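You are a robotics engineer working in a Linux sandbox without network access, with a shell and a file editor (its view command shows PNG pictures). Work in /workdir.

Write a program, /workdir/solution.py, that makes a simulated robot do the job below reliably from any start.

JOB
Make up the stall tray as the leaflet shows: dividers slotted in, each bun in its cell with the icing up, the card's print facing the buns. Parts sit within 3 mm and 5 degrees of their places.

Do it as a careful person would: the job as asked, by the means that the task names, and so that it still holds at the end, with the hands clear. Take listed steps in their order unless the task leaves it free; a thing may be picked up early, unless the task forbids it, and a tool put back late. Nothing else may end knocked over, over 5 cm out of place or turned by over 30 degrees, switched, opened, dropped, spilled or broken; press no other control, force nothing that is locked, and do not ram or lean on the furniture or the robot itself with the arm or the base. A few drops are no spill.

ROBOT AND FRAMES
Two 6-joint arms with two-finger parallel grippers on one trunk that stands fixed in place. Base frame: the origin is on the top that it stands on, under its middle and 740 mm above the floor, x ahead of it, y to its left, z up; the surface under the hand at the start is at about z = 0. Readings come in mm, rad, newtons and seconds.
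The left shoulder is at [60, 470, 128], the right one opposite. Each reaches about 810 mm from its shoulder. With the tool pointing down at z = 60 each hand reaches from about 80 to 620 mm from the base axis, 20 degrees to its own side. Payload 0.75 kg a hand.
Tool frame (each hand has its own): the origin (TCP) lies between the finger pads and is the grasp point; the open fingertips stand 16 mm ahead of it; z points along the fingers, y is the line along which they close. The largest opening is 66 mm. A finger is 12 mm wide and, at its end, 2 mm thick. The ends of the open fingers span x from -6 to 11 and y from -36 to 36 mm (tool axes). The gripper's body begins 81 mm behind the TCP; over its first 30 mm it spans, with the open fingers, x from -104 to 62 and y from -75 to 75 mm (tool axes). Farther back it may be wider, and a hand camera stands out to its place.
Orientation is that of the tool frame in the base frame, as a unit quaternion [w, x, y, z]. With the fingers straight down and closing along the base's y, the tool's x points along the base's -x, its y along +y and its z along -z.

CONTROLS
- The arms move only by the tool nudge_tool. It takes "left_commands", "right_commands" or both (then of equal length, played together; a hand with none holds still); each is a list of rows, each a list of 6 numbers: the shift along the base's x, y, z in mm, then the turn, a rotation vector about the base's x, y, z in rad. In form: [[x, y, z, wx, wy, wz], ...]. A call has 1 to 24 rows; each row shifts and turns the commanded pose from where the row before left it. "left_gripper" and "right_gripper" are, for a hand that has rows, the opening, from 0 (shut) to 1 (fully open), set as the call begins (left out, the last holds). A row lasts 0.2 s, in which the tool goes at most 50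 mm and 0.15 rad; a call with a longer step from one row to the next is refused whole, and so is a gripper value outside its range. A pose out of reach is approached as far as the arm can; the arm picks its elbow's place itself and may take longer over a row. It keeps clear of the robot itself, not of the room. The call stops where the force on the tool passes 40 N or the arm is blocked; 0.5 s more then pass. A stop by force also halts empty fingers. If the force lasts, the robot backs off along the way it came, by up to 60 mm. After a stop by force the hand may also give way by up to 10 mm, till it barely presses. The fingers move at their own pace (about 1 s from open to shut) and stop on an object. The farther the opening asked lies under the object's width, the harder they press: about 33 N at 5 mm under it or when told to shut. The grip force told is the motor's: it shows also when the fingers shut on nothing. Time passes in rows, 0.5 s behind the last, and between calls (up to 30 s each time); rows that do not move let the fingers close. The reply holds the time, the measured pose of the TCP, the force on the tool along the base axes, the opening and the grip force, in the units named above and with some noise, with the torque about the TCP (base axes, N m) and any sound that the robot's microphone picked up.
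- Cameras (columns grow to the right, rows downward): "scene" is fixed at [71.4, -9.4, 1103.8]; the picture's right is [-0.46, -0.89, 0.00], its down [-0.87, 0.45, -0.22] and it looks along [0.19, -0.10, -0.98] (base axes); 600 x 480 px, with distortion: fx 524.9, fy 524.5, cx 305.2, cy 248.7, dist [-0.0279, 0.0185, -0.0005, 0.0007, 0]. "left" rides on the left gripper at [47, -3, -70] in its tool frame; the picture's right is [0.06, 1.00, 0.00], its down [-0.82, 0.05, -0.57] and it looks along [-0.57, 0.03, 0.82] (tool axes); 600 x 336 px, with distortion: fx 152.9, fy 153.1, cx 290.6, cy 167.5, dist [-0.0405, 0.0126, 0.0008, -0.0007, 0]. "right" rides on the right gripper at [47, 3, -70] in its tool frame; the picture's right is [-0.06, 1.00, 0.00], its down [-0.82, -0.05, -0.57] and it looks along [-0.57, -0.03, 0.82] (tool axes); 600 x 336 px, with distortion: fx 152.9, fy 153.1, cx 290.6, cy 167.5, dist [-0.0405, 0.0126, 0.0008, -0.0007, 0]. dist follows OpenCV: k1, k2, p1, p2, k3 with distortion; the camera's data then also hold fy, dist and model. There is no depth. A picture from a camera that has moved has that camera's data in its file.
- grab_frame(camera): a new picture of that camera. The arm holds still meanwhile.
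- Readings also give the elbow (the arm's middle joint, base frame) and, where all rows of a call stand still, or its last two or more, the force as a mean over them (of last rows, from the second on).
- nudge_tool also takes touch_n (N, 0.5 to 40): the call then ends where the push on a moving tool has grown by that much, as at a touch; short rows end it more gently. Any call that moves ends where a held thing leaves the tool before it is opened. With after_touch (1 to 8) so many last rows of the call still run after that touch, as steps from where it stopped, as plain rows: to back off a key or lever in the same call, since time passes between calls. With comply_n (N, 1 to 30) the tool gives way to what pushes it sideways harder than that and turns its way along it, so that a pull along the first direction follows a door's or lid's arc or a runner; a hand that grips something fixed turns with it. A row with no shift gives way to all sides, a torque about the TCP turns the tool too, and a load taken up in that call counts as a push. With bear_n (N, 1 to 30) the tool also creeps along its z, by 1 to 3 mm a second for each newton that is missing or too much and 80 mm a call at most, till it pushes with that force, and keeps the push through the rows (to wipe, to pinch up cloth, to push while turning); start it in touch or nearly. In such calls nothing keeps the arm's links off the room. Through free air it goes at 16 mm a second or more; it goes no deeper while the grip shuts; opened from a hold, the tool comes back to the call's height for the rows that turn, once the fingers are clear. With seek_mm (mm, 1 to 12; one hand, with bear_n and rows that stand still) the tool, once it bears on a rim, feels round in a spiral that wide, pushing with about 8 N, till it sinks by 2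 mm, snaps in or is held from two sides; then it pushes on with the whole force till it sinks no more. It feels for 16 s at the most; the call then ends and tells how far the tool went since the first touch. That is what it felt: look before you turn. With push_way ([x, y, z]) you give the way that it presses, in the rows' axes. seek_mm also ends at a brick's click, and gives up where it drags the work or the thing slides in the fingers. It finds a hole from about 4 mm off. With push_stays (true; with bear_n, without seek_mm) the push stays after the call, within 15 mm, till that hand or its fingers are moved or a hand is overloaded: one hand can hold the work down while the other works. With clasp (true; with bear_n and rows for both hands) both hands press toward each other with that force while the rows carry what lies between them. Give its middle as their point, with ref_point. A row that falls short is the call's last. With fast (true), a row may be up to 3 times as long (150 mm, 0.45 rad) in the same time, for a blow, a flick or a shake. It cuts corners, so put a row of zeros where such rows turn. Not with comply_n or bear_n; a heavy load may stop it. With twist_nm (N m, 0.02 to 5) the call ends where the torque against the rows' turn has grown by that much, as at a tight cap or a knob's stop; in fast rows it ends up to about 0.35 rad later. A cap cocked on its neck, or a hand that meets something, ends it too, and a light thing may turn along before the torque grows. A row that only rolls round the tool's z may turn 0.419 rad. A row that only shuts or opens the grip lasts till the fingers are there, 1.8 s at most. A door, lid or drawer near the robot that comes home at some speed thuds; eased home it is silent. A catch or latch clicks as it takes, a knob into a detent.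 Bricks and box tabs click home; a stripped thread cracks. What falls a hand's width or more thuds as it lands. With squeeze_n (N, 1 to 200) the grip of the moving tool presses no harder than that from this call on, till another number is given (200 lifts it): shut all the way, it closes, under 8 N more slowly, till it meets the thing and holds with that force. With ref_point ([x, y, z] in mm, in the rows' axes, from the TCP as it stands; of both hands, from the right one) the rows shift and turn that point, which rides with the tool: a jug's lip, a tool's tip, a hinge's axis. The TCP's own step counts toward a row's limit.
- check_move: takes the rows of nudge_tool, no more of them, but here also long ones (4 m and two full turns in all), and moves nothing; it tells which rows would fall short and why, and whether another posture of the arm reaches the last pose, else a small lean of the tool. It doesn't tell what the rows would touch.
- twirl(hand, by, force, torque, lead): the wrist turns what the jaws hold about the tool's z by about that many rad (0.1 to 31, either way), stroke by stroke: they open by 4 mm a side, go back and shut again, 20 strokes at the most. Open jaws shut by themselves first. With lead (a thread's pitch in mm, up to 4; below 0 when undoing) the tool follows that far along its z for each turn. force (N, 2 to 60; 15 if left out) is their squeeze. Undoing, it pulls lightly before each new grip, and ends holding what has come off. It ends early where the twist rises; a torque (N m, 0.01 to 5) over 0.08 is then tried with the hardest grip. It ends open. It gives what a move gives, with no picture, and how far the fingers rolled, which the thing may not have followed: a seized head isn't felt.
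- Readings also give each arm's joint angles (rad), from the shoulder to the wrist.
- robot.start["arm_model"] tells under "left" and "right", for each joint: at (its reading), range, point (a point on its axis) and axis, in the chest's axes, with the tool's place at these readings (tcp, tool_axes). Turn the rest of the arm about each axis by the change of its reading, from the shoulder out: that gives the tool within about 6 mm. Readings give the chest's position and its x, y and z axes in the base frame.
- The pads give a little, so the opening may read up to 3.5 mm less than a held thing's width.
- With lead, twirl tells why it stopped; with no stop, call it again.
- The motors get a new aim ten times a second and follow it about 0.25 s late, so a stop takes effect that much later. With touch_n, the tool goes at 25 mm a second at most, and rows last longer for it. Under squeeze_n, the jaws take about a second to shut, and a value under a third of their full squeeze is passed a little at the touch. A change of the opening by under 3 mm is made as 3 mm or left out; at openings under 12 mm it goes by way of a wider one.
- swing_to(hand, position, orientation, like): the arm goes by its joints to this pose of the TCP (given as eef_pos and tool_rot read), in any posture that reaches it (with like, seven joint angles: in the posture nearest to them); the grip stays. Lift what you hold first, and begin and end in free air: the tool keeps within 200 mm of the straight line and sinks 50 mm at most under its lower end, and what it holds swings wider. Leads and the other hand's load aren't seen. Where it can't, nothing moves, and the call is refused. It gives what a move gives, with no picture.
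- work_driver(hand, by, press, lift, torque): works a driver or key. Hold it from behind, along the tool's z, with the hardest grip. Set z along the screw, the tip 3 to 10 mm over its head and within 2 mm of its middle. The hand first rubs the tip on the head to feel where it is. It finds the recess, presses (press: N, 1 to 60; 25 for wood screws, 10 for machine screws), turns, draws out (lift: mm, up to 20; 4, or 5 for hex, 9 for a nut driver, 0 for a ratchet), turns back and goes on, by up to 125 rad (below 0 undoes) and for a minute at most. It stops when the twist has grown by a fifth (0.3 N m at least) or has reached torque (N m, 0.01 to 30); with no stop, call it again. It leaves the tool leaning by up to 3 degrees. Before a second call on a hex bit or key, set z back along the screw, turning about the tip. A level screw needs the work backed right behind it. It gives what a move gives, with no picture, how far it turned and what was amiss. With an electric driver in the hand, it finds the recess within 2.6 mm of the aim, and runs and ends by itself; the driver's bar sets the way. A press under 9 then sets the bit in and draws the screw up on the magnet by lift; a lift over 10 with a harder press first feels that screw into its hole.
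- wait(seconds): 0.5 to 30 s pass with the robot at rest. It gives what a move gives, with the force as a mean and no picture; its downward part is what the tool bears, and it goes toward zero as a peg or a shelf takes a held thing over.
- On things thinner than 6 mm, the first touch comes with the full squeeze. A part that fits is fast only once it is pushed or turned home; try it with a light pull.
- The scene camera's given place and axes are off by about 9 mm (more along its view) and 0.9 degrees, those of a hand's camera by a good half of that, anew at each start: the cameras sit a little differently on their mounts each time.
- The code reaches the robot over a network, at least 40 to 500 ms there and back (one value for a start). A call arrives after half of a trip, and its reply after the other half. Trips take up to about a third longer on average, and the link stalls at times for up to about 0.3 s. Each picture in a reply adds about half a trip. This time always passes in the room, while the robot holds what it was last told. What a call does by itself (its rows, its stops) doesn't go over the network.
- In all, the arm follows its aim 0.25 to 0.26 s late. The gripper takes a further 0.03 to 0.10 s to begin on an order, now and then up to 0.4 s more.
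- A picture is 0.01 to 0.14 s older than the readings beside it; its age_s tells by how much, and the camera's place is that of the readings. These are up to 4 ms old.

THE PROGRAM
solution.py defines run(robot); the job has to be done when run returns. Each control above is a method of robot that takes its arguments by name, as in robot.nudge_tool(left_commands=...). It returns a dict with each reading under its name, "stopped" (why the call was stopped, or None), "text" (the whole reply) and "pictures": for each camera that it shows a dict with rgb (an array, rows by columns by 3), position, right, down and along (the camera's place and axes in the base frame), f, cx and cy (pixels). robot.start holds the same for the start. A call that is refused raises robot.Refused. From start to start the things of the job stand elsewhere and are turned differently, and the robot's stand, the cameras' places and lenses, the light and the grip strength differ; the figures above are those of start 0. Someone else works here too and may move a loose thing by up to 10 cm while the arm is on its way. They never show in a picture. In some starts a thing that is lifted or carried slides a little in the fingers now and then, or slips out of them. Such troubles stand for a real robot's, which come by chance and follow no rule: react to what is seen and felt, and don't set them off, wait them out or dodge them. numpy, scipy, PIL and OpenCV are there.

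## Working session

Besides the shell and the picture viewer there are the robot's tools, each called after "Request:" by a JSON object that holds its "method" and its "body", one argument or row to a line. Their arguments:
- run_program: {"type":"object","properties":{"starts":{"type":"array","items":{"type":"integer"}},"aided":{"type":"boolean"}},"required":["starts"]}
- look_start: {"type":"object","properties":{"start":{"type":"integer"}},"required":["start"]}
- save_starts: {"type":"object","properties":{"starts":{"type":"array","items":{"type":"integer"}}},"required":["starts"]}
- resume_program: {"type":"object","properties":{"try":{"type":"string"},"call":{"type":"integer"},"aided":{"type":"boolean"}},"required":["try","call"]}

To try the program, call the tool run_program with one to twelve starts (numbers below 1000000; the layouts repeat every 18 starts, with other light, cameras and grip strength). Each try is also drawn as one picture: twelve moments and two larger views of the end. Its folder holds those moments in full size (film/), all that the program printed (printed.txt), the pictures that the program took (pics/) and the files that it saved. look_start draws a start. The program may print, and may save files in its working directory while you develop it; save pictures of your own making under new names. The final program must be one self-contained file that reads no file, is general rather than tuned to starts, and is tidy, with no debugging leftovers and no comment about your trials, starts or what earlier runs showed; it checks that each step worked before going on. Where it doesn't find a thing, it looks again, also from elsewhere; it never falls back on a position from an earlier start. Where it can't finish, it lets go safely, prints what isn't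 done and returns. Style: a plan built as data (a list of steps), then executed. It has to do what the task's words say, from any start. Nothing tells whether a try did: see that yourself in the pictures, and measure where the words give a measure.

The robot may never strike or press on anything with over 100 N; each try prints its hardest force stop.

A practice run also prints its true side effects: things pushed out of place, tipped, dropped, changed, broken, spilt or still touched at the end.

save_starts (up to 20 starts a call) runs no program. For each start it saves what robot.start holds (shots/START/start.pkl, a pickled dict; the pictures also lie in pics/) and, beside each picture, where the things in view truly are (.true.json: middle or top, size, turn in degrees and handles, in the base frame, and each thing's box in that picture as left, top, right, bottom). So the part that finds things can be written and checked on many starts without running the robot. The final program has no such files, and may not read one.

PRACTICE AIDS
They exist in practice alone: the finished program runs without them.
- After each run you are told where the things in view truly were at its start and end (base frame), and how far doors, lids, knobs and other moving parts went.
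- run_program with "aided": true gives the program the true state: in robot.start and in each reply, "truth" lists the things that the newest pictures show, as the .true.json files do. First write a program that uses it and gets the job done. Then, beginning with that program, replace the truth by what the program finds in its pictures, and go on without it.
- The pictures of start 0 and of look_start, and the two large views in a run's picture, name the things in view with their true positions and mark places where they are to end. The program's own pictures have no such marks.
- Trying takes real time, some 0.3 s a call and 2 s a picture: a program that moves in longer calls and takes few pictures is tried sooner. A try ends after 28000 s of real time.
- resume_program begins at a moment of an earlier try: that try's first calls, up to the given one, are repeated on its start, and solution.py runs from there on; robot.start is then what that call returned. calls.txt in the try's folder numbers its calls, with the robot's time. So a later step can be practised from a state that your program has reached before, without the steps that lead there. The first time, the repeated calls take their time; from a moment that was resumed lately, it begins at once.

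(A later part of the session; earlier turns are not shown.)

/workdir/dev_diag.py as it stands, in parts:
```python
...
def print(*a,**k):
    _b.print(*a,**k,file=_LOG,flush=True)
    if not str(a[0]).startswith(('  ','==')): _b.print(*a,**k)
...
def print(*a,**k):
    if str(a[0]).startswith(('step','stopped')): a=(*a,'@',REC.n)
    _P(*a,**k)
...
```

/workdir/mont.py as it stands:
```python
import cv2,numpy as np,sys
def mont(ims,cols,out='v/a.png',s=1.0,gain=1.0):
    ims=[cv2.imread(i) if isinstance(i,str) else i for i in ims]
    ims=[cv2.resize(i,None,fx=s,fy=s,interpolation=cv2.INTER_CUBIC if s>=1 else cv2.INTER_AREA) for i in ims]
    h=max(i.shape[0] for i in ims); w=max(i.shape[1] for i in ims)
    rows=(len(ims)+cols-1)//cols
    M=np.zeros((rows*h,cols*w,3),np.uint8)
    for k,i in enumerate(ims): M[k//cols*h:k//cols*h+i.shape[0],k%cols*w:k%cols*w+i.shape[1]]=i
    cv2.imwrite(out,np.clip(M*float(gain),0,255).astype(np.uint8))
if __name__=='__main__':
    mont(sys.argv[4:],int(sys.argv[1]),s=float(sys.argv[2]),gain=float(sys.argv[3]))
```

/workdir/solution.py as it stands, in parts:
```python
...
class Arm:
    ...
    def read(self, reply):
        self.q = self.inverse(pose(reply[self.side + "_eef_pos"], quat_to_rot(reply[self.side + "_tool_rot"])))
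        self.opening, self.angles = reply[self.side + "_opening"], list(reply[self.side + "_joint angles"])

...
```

View /workdir/v/a.png

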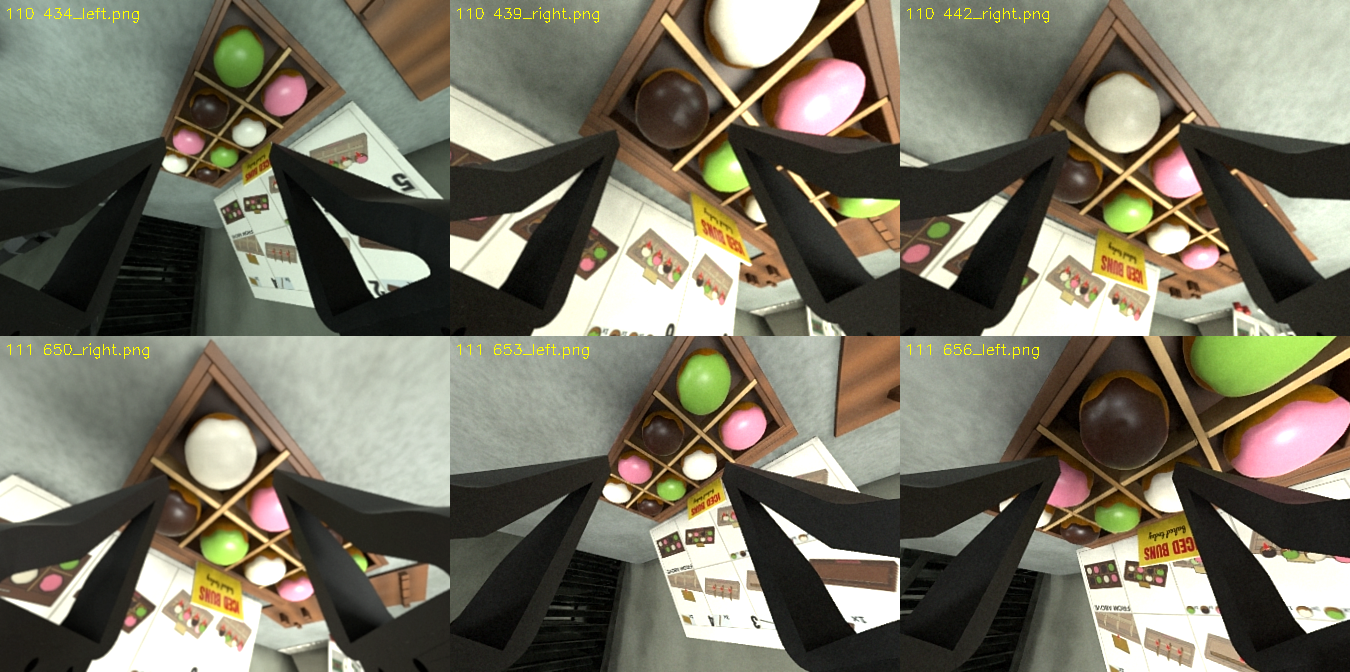

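Request:
{"method": "run_program", "body": {
  "starts": [112,113,114,115,116,117]
}}

```text
start 112: the program ran to its end; ended at 1150 s after 481 calls; force stops 0; side effects: none; picture: runs/025_start112/film.png
truly, at the start (base frame, mm): wooden stall tray middle [387.0, 62.0, 14.0], turned -87.0 degrees; long divider middle [362.0, 403.0, 17.0], turned 0.0 degrees; short divider middle [292.0, 363.0, 17.0], turned 0.0 degrees; short divider middle [292.0, 323.0, 17.0], turned 0.0 degrees; short divider middle [292.0, 283.0, 17.0], turned 0.0 degrees; stall card middle [452.0, 324.0, 41.0], turned 0.0 degrees; strawberry bun middle [332.0, -322.0, 19.0], turned -174.0 degrees; vanilla bun middle [490.0, -357.0, 19.0], turned -100.0 degrees; pandan bun middle [628.0, -274.0, 19.0], turned -59.0 degrees; chocolate bun middle [282.0, -200.0, 19.0], turned -95.0 degrees; pandan bun middle [139.0, -319.0, 19.0], turned -53.0 degrees; chocolate bun middle [219.0, 12.0, 19.0], turned 121.0 degrees; strawberry bun middle [370.0, -202.0, 19.0], turned 178.0 degrees; vanilla bun middle [496.0, -270.0, 19.0], turned 99.0 degrees; leaflet middle [620.0, 21.0, 133.0], turned -86.0 degrees; divider stand middle [362.0, 343.0, 12.0], turned -90.0 degrees
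truly, at the end (base frame, mm): wooden stall tray middle [382.0, 67.0, 14.0], turned -87.0 degrees; long divider middle [374.0, 66.0, 17.0], turned 93.0 degrees; short divider middle [378.0, -5.0, 17.0], turned -177.0 degrees; short divider middle [374.0, 66.0, 17.0], turned -177.0 degrees; short divider middle [370.0, 138.0, 17.0], turned 3.0 degrees; stall card middle [458.0, 70.0, 41.0], turned -87.0 degrees; strawberry bun middle [339.0, 29.0, 25.0], turned -159.0 degrees; vanilla bun middle [344.0, -42.0, 25.0], turned -70.0 degrees; pandan bun middle [411.0, 33.0, 25.0], turned -56.0 degrees; chocolate bun middle [336.0, 100.0, 25.0], turned 89.0 degrees; pandan bun middle [332.0, 172.0, 25.0], turned 7.0 degrees; chocolate bun middle [415.0, -38.0, 25.0], turned 93.0 degrees; strawberry bun middle [403.0, 175.0, 25.0], turned -107.0 degrees; vanilla bun middle [408.0, 105.0, 25.0], turned 114.0 degrees; rod guide middle [300.0, 570.0, 8.0], turned -90.0 degrees; piston middle [375.0, 575.0, 44.0], turned -90.0 degrees
the tray is made up

start 113: the program ran to its end; ended at 959 s after 388 calls; force stops 0; side effects: none; picture: runs/025_start113/film.png
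truly, at the start (base frame, mm): wooden stall tray middle [263.0, 45.0, 14.0], turned 179.0 degrees; long divider middle [487.0, 365.0, 17.0], turned 4.0 degrees; short divider middle [421.0, 319.0, 17.0], turned 4.0 degrees; short divider middle [424.0, 279.0, 17.0], turned 4.0 degrees; short divider middle [427.0, 239.0, 17.0], turned 4.0 degrees; stall card middle [583.0, 292.0, 41.0], turned 4.0 degrees; strawberry bun middle [441.0, -255.0, 19.0], turned 63.0 degrees; vanilla bun middle [505.0, -384.0, 19.0], turned -173.0 degrees; pandan bun middle [223.0, -145.0, 19.0], turned -60.0 degrees; chocolate bun middle [460.0, -104.0, 19.0], turned -111.0 degrees; pandan bun middle [520.0, -494.0, 19.0], turned -95.0 degrees; chocolate bun middle [261.0, -420.0, 19.0], turned 148.0 degrees; strawberry bun middle [350.0, -398.0, 19.0], turned 102.0 degrees; vanilla bun middle [264.0, -271.0, 19.0], turned 118.0 degrees; leaflet middle [626.0, -40.0, 133.0], turned -91.0 degrees; divider stand middle [492.0, 305.0, 12.0], turned -86.0 degrees
truly, at the end (base frame, mm): wooden stall tray middle [273.0, 41.0, 14.0], turned 177.0 degrees; long divider middle [274.0, 49.0, 17.0], turned 177.0 degrees; short divider middle [202.0, 51.0, 17.0], turned -93.0 degrees; short divider middle [273.0, 48.0, 17.0], turned -93.0 degrees; short divider middle [346.0, 45.0, 17.0], turned -93.0 degrees; stall card middle [269.0, -34.0, 41.0], turned 177.0 degrees; strawberry bun middle [379.0, 7.0, 25.0], turned 76.0 degrees; vanilla bun middle [167.0, 89.0, 25.0], turned -143.0 degrees; pandan bun middle [237.0, 14.0, 25.0], turned 15.0 degrees; chocolate bun middle [165.0, 17.0, 25.0], turned -113.0 degrees; pandan bun middle [383.0, 79.0, 25.0], turned -51.0 degrees; chocolate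 bun middle [312.0, 83.0, 25.0], turned 177.0 degrees; strawberry bun middle [240.0, 86.0, 25.0], turned 131.0 degrees; vanilla bun middle [308.0, 10.0, 25.0], turned 117.0 degrees; rod guide middle [300.0, 520.0, 8.0], turned -90.0 degrees; piston middle [375.0, 525.0, 44.0], turned -90.0 degrees
step 1: the long divider does not go into its slots
step 1: the long divider does not go into its slots
the tray is made up

start 114: the program ran to its end; ended at 1208 s after 514 calls; force stops 0; side effects: none; picture: runs/025_start114/film.png
truly, at the start (base frame, mm): wooden stall tray middle [294.0, -130.0, 14.0], turned -167.0 degrees; long divider middle [391.0, 212.0, 17.0], turned 7.0 degrees; short divider middle [326.0, 164.0, 17.0], turned 7.0 degrees; short divider middle [331.0, 124.0, 17.0], turned 7.0 degrees; short divider middle [336.0, 85.0, 17.0], turned 7.0 degrees; stall card middle [490.0, 143.0, 41.0], turned 7.0 degrees; strawberry bun middle [446.0, -555.0, 19.0], turned 100.0 degrees; vanilla bun middle [325.0, -469.0, 19.0], turned 129.0 degrees; pandan bun middle [251.0, -340.0, 19.0], turned -150.0 degrees; chocolate bun middle [218.0, -456.0, 19.0], turned 129.0 degrees; pandan bun middle [160.0, -627.0, 19.0], turned 44.0 degrees; chocolate bun middle [274.0, -647.0, 19.0], turned -142.0 degrees; strawberry bun middle [449.0, -361.0, 19.0], turned -145.0 degrees; vanilla bun middle [635.0, -445.0, 19.0], turned -138.0 degrees; piston middle [375.0, 440.0, 44.0], turned -90.0 degrees; nozzle middle [450.0, 440.0, 34.0], turned -90.0 degrees
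truly, at the end (base frame, mm): wooden stall tray middle [295.0, -111.0, 14.0], turned -165.0 degrees; long divider middle [292.0, -103.0, 17.0], turned 15.0 degrees; short divider middle [223.0, -122.0, 17.0], turned 105.0 degrees; short divider middle [292.0, -103.0, 17.0], turned 105.0 degrees; short divider middle [362.0, -84.0, 17.0], turned -75.0 degrees; stall card middle [315.0, -183.0, 41.0], turned -165.0 degrees; strawberry bun middle [247.0, -78.0, 25.0], turned 175.0 degrees; vanilla bun middle [335.0, -129.0, 25.0], turned -169.0 degrees; pandan bun middle [266.0, -149.0, 25.0], turned -29.0 degrees; chocolate bun middle [197.0, -166.0, 25.0], turned -167.0 degrees; pandan bun middle [386.0, -41.0, 25.0], turned 165.0 degrees; chocolate bun middle [317.0, -59.0, 25.0], turned -37.0 degrees; strawberry bun middle [406.0, -109.0, 25.0], turned -100.0 degrees; vanilla bun middle [177.0, -96.0, 25.0], turned 119.0 degrees; thumb nut middle [235.0, 455.0, 11.0], turned -90.0 degrees; rod guide middle [300.0, 440.0, 8.0], turned -90.0 degrees
step 13: the vanilla bun is not where it was
step 13: the vanilla bun is not where it was
the tray is made up

start 115: the program ran to its end; ended at 1573 s after 649 calls; force stops 0; side effects: none; picture: runs/025_start115/film.png
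truly, at the start (base frame, mm): wooden stall tray middle [412.0, 57.0, 14.0], turned -90.0 degrees; long divider middle [346.0, 424.0, 17.0], turned 6.0 degrees; short divider middle [280.0, 377.0, 17.0], turned 6.0 degrees; short divider middle [285.0, 338.0, 17.0], turned 6.0 degrees; short divider middle [289.0, 298.0, 17.0], turned 6.0 degrees; stall card middle [444.0, 354.0, 41.0], turned 6.0 degrees; strawberry bun middle [510.0, -427.0, 19.0], turned -68.0 degrees; vanilla bun middle [515.0, -299.0, 19.0], turned 51.0 degrees; pandan bun middle [110.0, -200.0, 19.0], turned -56.0 degrees; chocolate bun middle [282.0, -206.0, 19.0], turned 94.0 degrees; pandan bun middle [367.0, -184.0, 19.0], turned 63.0 degrees; chocolate bun middle [467.0, -208.0, 19.0], turned 178.0 degrees; strawberry bun middle [209.0, 114.0, 19.0], turned 173.0 degrees; vanilla bun middle [231.0, 28.0, 19.0], turned -30.0 degrees; divider stand middle [352.0, 365.0, 12.0], turned -84.0 degrees; leaflet middle [631.0, 49.0, 133.0], turned -88.0 degrees
truly, at the end (base frame, mm): wooden stall tray middle [436.0, 64.0, 14.0], turned -88.0 degrees; long divider middle [428.0, 64.0, 17.0], turned 92.0 degrees; short divider middle [430.0, -8.0, 17.0], turned 2.0 degrees; short divider middle [428.0, 64.0, 17.0], turned 2.0 degrees; short divider middle [425.0, 135.0, 17.0], turned 2.0 degrees; stall card middle [511.0, 66.0, 41.0], turned -88.0 degrees; strawberry bun middle [393.0, 26.0, 25.0], turned -25.0 degrees; vanilla bun middle [395.0, -44.0, 25.0], turned -7.0 degrees; pandan bun middle [387.0, 168.0, 25.0], turned 2.0 degrees; chocolate bun middle [390.0, 97.0, 25.0], turned 81.0 degrees; pandan bun middle [465.0, 27.0, 25.0], turned 62.0 degrees; chocolate bun middle [468.0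, -42.0, 25.0], turned -169.0 degrees; strawberry bun middle [459.0, 171.0, 25.0], turned -153.0 degrees; vanilla bun middle [463.0, 100.0, 25.0], turned -16.0 degrees; rod guide middle [300.0, 570.0, 8.0], turned -90.0 degrees; piston middle [375.0, 575.0, 44.0], turned -90.0 degrees
step 2: the short divider does not go into its slots
step 4: the short divider does not go into its slots
step 4: the short divider does not go into its slots
step 4: the short divider has slipped in the fingers
the tray is made up

start 116: the program ran to its end; ended at 908 s after 393 calls; force stops 0; side effects: none; picture: runs/025_start116/film.png
truly, at the start (base frame, mm): wooden stall tray middle [378.0, -19.0, 14.0], turned -93.0 degrees; long divider middle [269.0, 303.0, 17.0], turned 3.0 degrees; short divider middle [201.0, 259.0, 17.0], turned 3.0 degrees; short divider middle [203.0, 219.0, 17.0], turned 3.0 degrees; short divider middle [205.0, 179.0, 17.0], turned 3.0 degrees; stall card middle [363.0, 228.0, 41.0], turned 3.0 degrees; strawberry bun middle [369.0, -514.0, 19.0], turned 150.0 degrees; vanilla bun middle [131.0, -248.0, 19.0], turned -10.0 degrees; pandan bun middle [195.0, -160.0, 19.0], turned -8.0 degrees; chocolate bun middle [173.0, -31.0, 19.0], turned 170.0 degrees; pandan bun middle [519.0, -312.0, 19.0], turned 80.0 degrees; chocolate bun middle [268.0, -300.0, 19.0], turned 156.0 degrees; strawberry bun middle [245.0, -405.0, 19.0], turned 131.0 degrees; vanilla bun middle [372.0, -253.0, 19.0], turned -27.0 degrees; divider stand middle [272.0, 243.0, 12.0], turned -87.0 degrees; leaflet middle [589.0, -30.0, 133.0], turned -90.0 degrees
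truly, at the end (base frame, mm): wooden stall tray middle [376.0, -10.0, 14.0], turned -93.0 degrees; long divider middle [369.0, -10.0, 17.0], turned 87.0 degrees; short divider middle [364.0, -81.0, 17.0], turned -3.0 degrees; short divider middle [368.0, -10.0, 17.0], turned 177.0 degrees; short divider middle [373.0, 62.0, 17.0], turned 177.0 degrees; stall card middle [452.0, -16.0, 41.0], turned -93.0 degrees; strawberry bun middle [331.0, -44.0, 25.0], turned -151.0 degrees; vanilla bun middle [327.0, -115.0, 25.0], turned -34.0 degrees; pandan bun middle [403.0, -48.0, 25.0], turned -37.0 degrees; chocolate bun middle [335.0, 29.0, 25.0], turned -160.0 degrees; pandan bun middle [340.0, 101.0, 25.0], turned 94.0 degrees; chocolate bun middle [399.0, -120.0, 25.0], turned 156.0 degrees; strawberry bun middle [412.0, 96.0, 25.0], turned 11.0 degrees; vanilla bun middle [408.0, 24.0, 25.0], turned 153.0 degrees; piston middle [325.0, 525.0, 44.0], turned -90.0 degrees; rod guide middle [250.0, 520.0, 8.0], turned -90.0 degrees
the tray is made up

start 117: the program ran to its end; ended at 983 s after 429 calls; force stops 0; side effects: none; picture: runs/025_start117/film.png
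truly, at the start (base frame, mm): wooden stall tray middle [367.0, -43.0, 14.0], turned -82.0 degrees; long divider middle [417.0, 325.0, 17.0], turned -15.0 degrees; short divider middle [339.0, 305.0, 17.0], turned -15.0 degrees; short divider middle [328.0, 266.0, 17.0], turned -15.0 degrees; short divider middle [318.0, 228.0, 17.0], turned -15.0 degrees; stall card middle [483.0, 224.0, 41.0], turned -15.0 degrees; strawberry bun middle [282.0, -486.0, 19.0], turned -164.0 degrees; vanilla bun middle [402.0, -267.0, 19.0], turned -51.0 degrees; pandan bun middle [76.0, -161.0, 19.0], turned 51.0 degrees; chocolate bun middle [133.0, -43.0, 19.0], turned 53.0 degrees; pandan bun middle [526.0, -377.0, 19.0], turned -117.0 degrees; chocolate bun middle [181.0, -218.0, 19.0], turned 141.0 degrees; strawberry bun middle [386.0, -422.0, 19.0], turned -69.0 degrees; vanilla bun middle [281.0, -269.0, 19.0], turned 87.0 degrees; leaflet middle [595.0, -88.0, 133.0], turned -91.0 degrees; divider stand middle [401.0, 267.0, 12.0], turned -105.0 degrees
truly, at the end (base frame, mm): wooden stall tray middle [362.0, -34.0, 14.0], turned -82.0 degrees; long divider middle [354.0, -35.0, 17.0], turned 98.0 degrees; short divider middle [364.0, -107.0, 17.0], turned 8.0 degrees; short divider middle [354.0, -35.0, 17.0], turned 8.0 degrees; short divider middle [345.0, 36.0, 17.0], turned 8.0 degrees; stall card middle [437.0, -24.0, 41.0], turned -82.0 degrees; strawberry bun middle [323.0, -74.0, 25.0], turned -106.0 degrees; vanilla bun middle [384.0, 7.0, 25.0], turned -37.0 degrees; pandan bun middle [304.0, 68.0, 25.0], turned 7.0 degrees; chocolate bun middle [314.0, -4.0, 25.0], turned 98.0 degrees; pandan bun middle [393.0, -65.0, 25.0], turned -164.0 degrees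; chocolate bun middle [404.0, -137.0, 25.0], turned 127.0 degrees; strawberry bun middle [375.0, 77.0, 25.0], turned 170.0 degrees; vanilla bun middle [333.0, -146.0, 25.0], turned 88.0 degrees; piston middle [325.0, 475.0, 44.0], turned -90.0 degrees; rod guide middle [250.0, 470.0, 8.0], turned -90.0 degrees
step 13: the vanilla bun or its neighbour has been moved
the tray is made up
```

```bash
cd /workdir && md5sum solution.py runs/025_start117/solution.py && cat > e025.txt <<'E'
112: tray 382 67 14 -87; lo 374 66 17 93; sh 378 -5 17 -177; sh 374 66 17 -177; sh 370 138 17 3; ca 458 70 41 -87; st 339 29 25 0; va 344 -42 25 0; pa 411 33 25 0; ch 336 100 25 0; pa 332 172 25 0; ch 415 -38 25 0; st 403 175 25 0; va 408 105 25 0
113: tray 273 41 14 177; lo 274 49 17 177; sh 202 51 17 -93; sh 273 48 17 -93; sh 346 45 17 -93; ca 269 -34 41 177; st 379 7 25 0; va 167 89 25 0; pa 237 14 25 0; ch 165 17 25 0; pa 383 79 25 0; ch 312 83 25 0; st 240 86 25 0; va 308 10 25 0
114: tray 295 -111 14 -165; lo 292 -103 17 15; sh 223 -122 17 105; sh 292 -103 17 105; sh 362 -84 17 -75; ca 315 -183 41 -165; st 247 -78 25 0; va 335 -129 25 0; pa 266 -149 25 0; ch 197 -166 25 0; pa 386 -41 25 0; ch 317 -59 25 0; st 406 -109 25 0; va 177 -96 25 0
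115: tray 436 64 14 -88; lo 428 64 17 92; sh 430 -8 17 2; sh 428 64 17 2; sh 425 135 17 2; ca 511 66 41 -88; st 393 26 25 0; va 395 -44 25 0; pa 387 168 25 0; ch 390 97 25 0; pa 465 27 25 0; ch 468 -42 25 0; st 459 171 25 0; va 463 100 25 0
116: tray 376 -10 14 -93; lo 369 -10 17 87; sh 364 -81 17 -3; sh 368 -10 17 177; sh 373 62 17 177; ca 452 -16 41 -93; st 331 -44 25 0; va 327 -115 25 0; pa 403 -48 25 0; ch 335 29 25 0; pa 340 101 25 0; ch 399 -120 25 0; st 412 96 25 0; va 408 24 25 0
117: tray 362 -34 14 -82; lo 354 -35 17 98; sh 364 -107 17 8; sh 354 -35 17 8; sh 345 36 17 8; ca 437 -24 41 -82; st 323 -74 25 0; va 384 7 25 0; pa 304 68 25 0; ch 314 -4 25 0; pa 393 -65 25 0; ch 404 -137 25 0; st 375 77 25 0; va 333 -146 25 0
E
python3 judge.py e025.txt; python3 - <<'E'
import cv2,glob,numpy as np
from mont import mont
ims=[]
for s in range(112,118):
    a=cv2.imread(sorted(glob.glob(f'runs/025_start{s}/film/*png'))[-1])
    x=a.astype(int); m=((x[...,2]-x[...,1]>35)&(x[...,0]>x[...,1])&(x[...,2]>110)); m[:,:200]=0; m[:90]=0
    v,u=np.nonzero(m); u,v=(int(np.median(u)),int(np.median(v))) if len(u) else (320,200)
    c=cv2.copyMakeBorder(a,120,120,120,120,0)[v+120-85:v+120+85,u+120-110:u+120+110]
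    c=cv2.resize(np.clip(c*1.25,0,255).astype(np.uint8),None,fx=2,fy=2,interpolation=cv2.INTER_CUBIC); cv2.putText(c,str(s),(4,18),0,.6,(0,255,255),2); ims.append(c)
mont(ims,3)
E
echo; for k in "does not go into" "has slipped" "left the tool" "does not sit" "not where it was\|has been moved" "out of reach"; do echo "$k: $(cat runs/02[45]*/printed.txt | grep -c "$k") times, in $(grep -l "$k" runs/02[45]*/printed.txt | wc -l) tries"; done; echo any: $(grep -l "^step" runs/02[45]*/printed.txt | wc -l)
```

```text
5989aa74eebab9d0be18cb071f42acf5  solution.py
5989aa74eebab9d0be18cb071f42acf5  runs/025_start117/solution.py
112 OK  plates 0.9 mm 0 deg buns [1.7 0.8 1.1 1.7 0.5 0.5 1.1 1.4]
113 OK  plates 1.2 mm 0 deg buns [0.8 1.  1.2 1.4 0.4 0.8 0.7 0.9]
114 OK  plates 0.8 mm 0 deg buns [0.5 1.9 2.2 0.8 1.7 0.9 1.4 2. ]
115 OK  plates 0.8 mm 0 deg buns [2.2 1.  1.9 1.1 2.7 1.6 0.5 1.6]
116 OK  plates 1.3 mm 0 deg buns [1.3 1.6 0.9 1.2 1.4 0.8 0.9 1.2]
117 OK  plates 0.6 mm 0 deg buns [0.4 1.9 2.  0.6 1.1 0.5 1.8 1.1]

does not go into: 8 times, in 5 tries
has slipped: 2 times, in 2 tries
left the tool: 1 times, in 1 tries
does not sit: 2 times, in 1 tries
not where it was\|has been moved: 7 times, in 6 tries
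out of reach: 1 times, in 1 tries
any: 11
```

View /workdir/v/a.png

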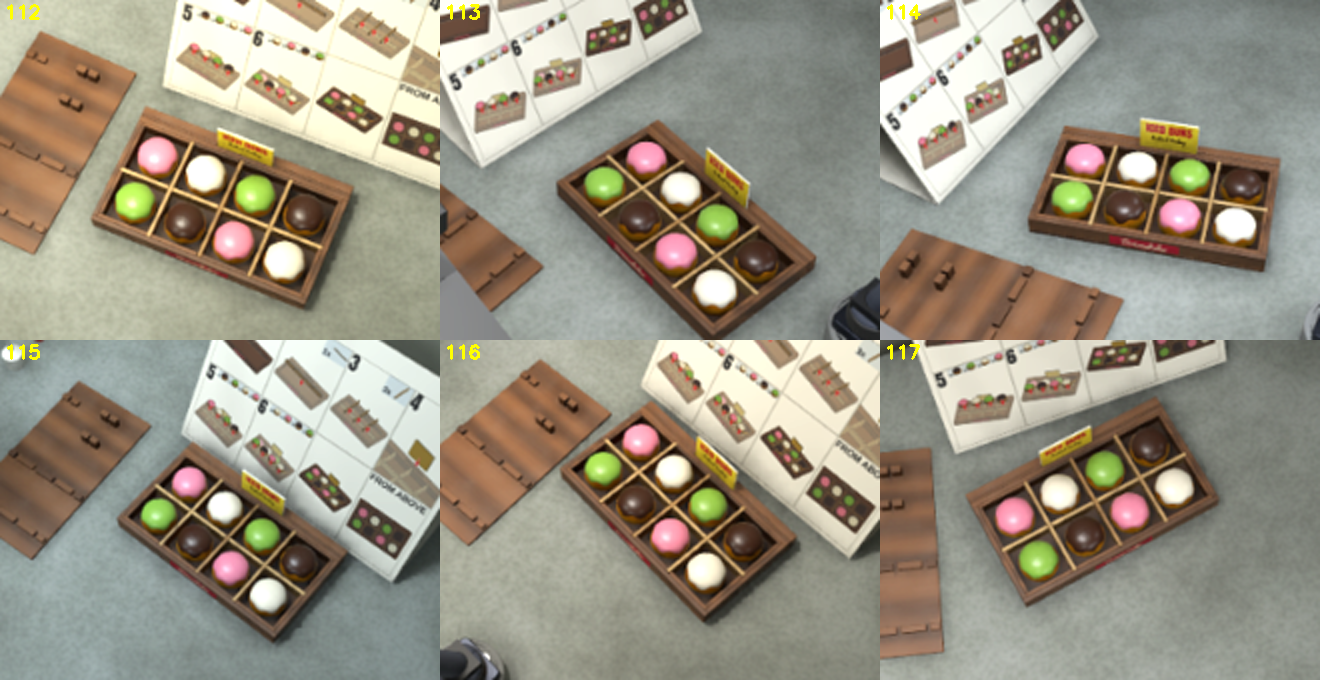

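```bash
cd /workdir && md5sum solution.py && wc -l solution.py && python3 -c "import ast;ast.parse(open('solution.py').read());print('parses')" && grep -nE "open\(|np\.load|pickle|imread|imwrite|truth|\.save\(" solution.py; sed -n 1,30p solution.py
```

```text
5989aa74eebab9d0be18cb071f42acf5  solution.py
2159 solution.py
parses
"""Makes up the stall tray: slots in the dividers and the card, then sets each bun into its cell.

The steps are listed in PLAN, near the end. Things are found by fitting their shapes to the pictures, which also tells
how the arms and cameras are off. Each step is steered and checked by the hand's camera; where one did not work, the
robot gets clear, looks the table over and tries again."""

import copy
import itertools

import cv2
import numpy as np
from scipy import ndimage, spatial
from scipy.sparse import csgraph
from scipy.spatial.transform import Rotation

# ---------------------------------------------------------------- geometry (mm, rad)

EX, EY, EZ = np.eye(3)
DEG = np.pi / 180


def rot(w):
    return cv2.Rodrigues(np.asarray(w, float))[0]


def rotvec(R):
    s = np.array([R[2, 1] - R[1, 2], R[0, 2] - R[2, 0], R[1, 0] - R[0, 1]]) / 2
    c, n = (np.trace(R) - 1) / 2, np.linalg.norm(s)
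    if c < -0.99:
        return cv2.Rodrigues(np.ascontiguousarray(R))[0].ravel()
```

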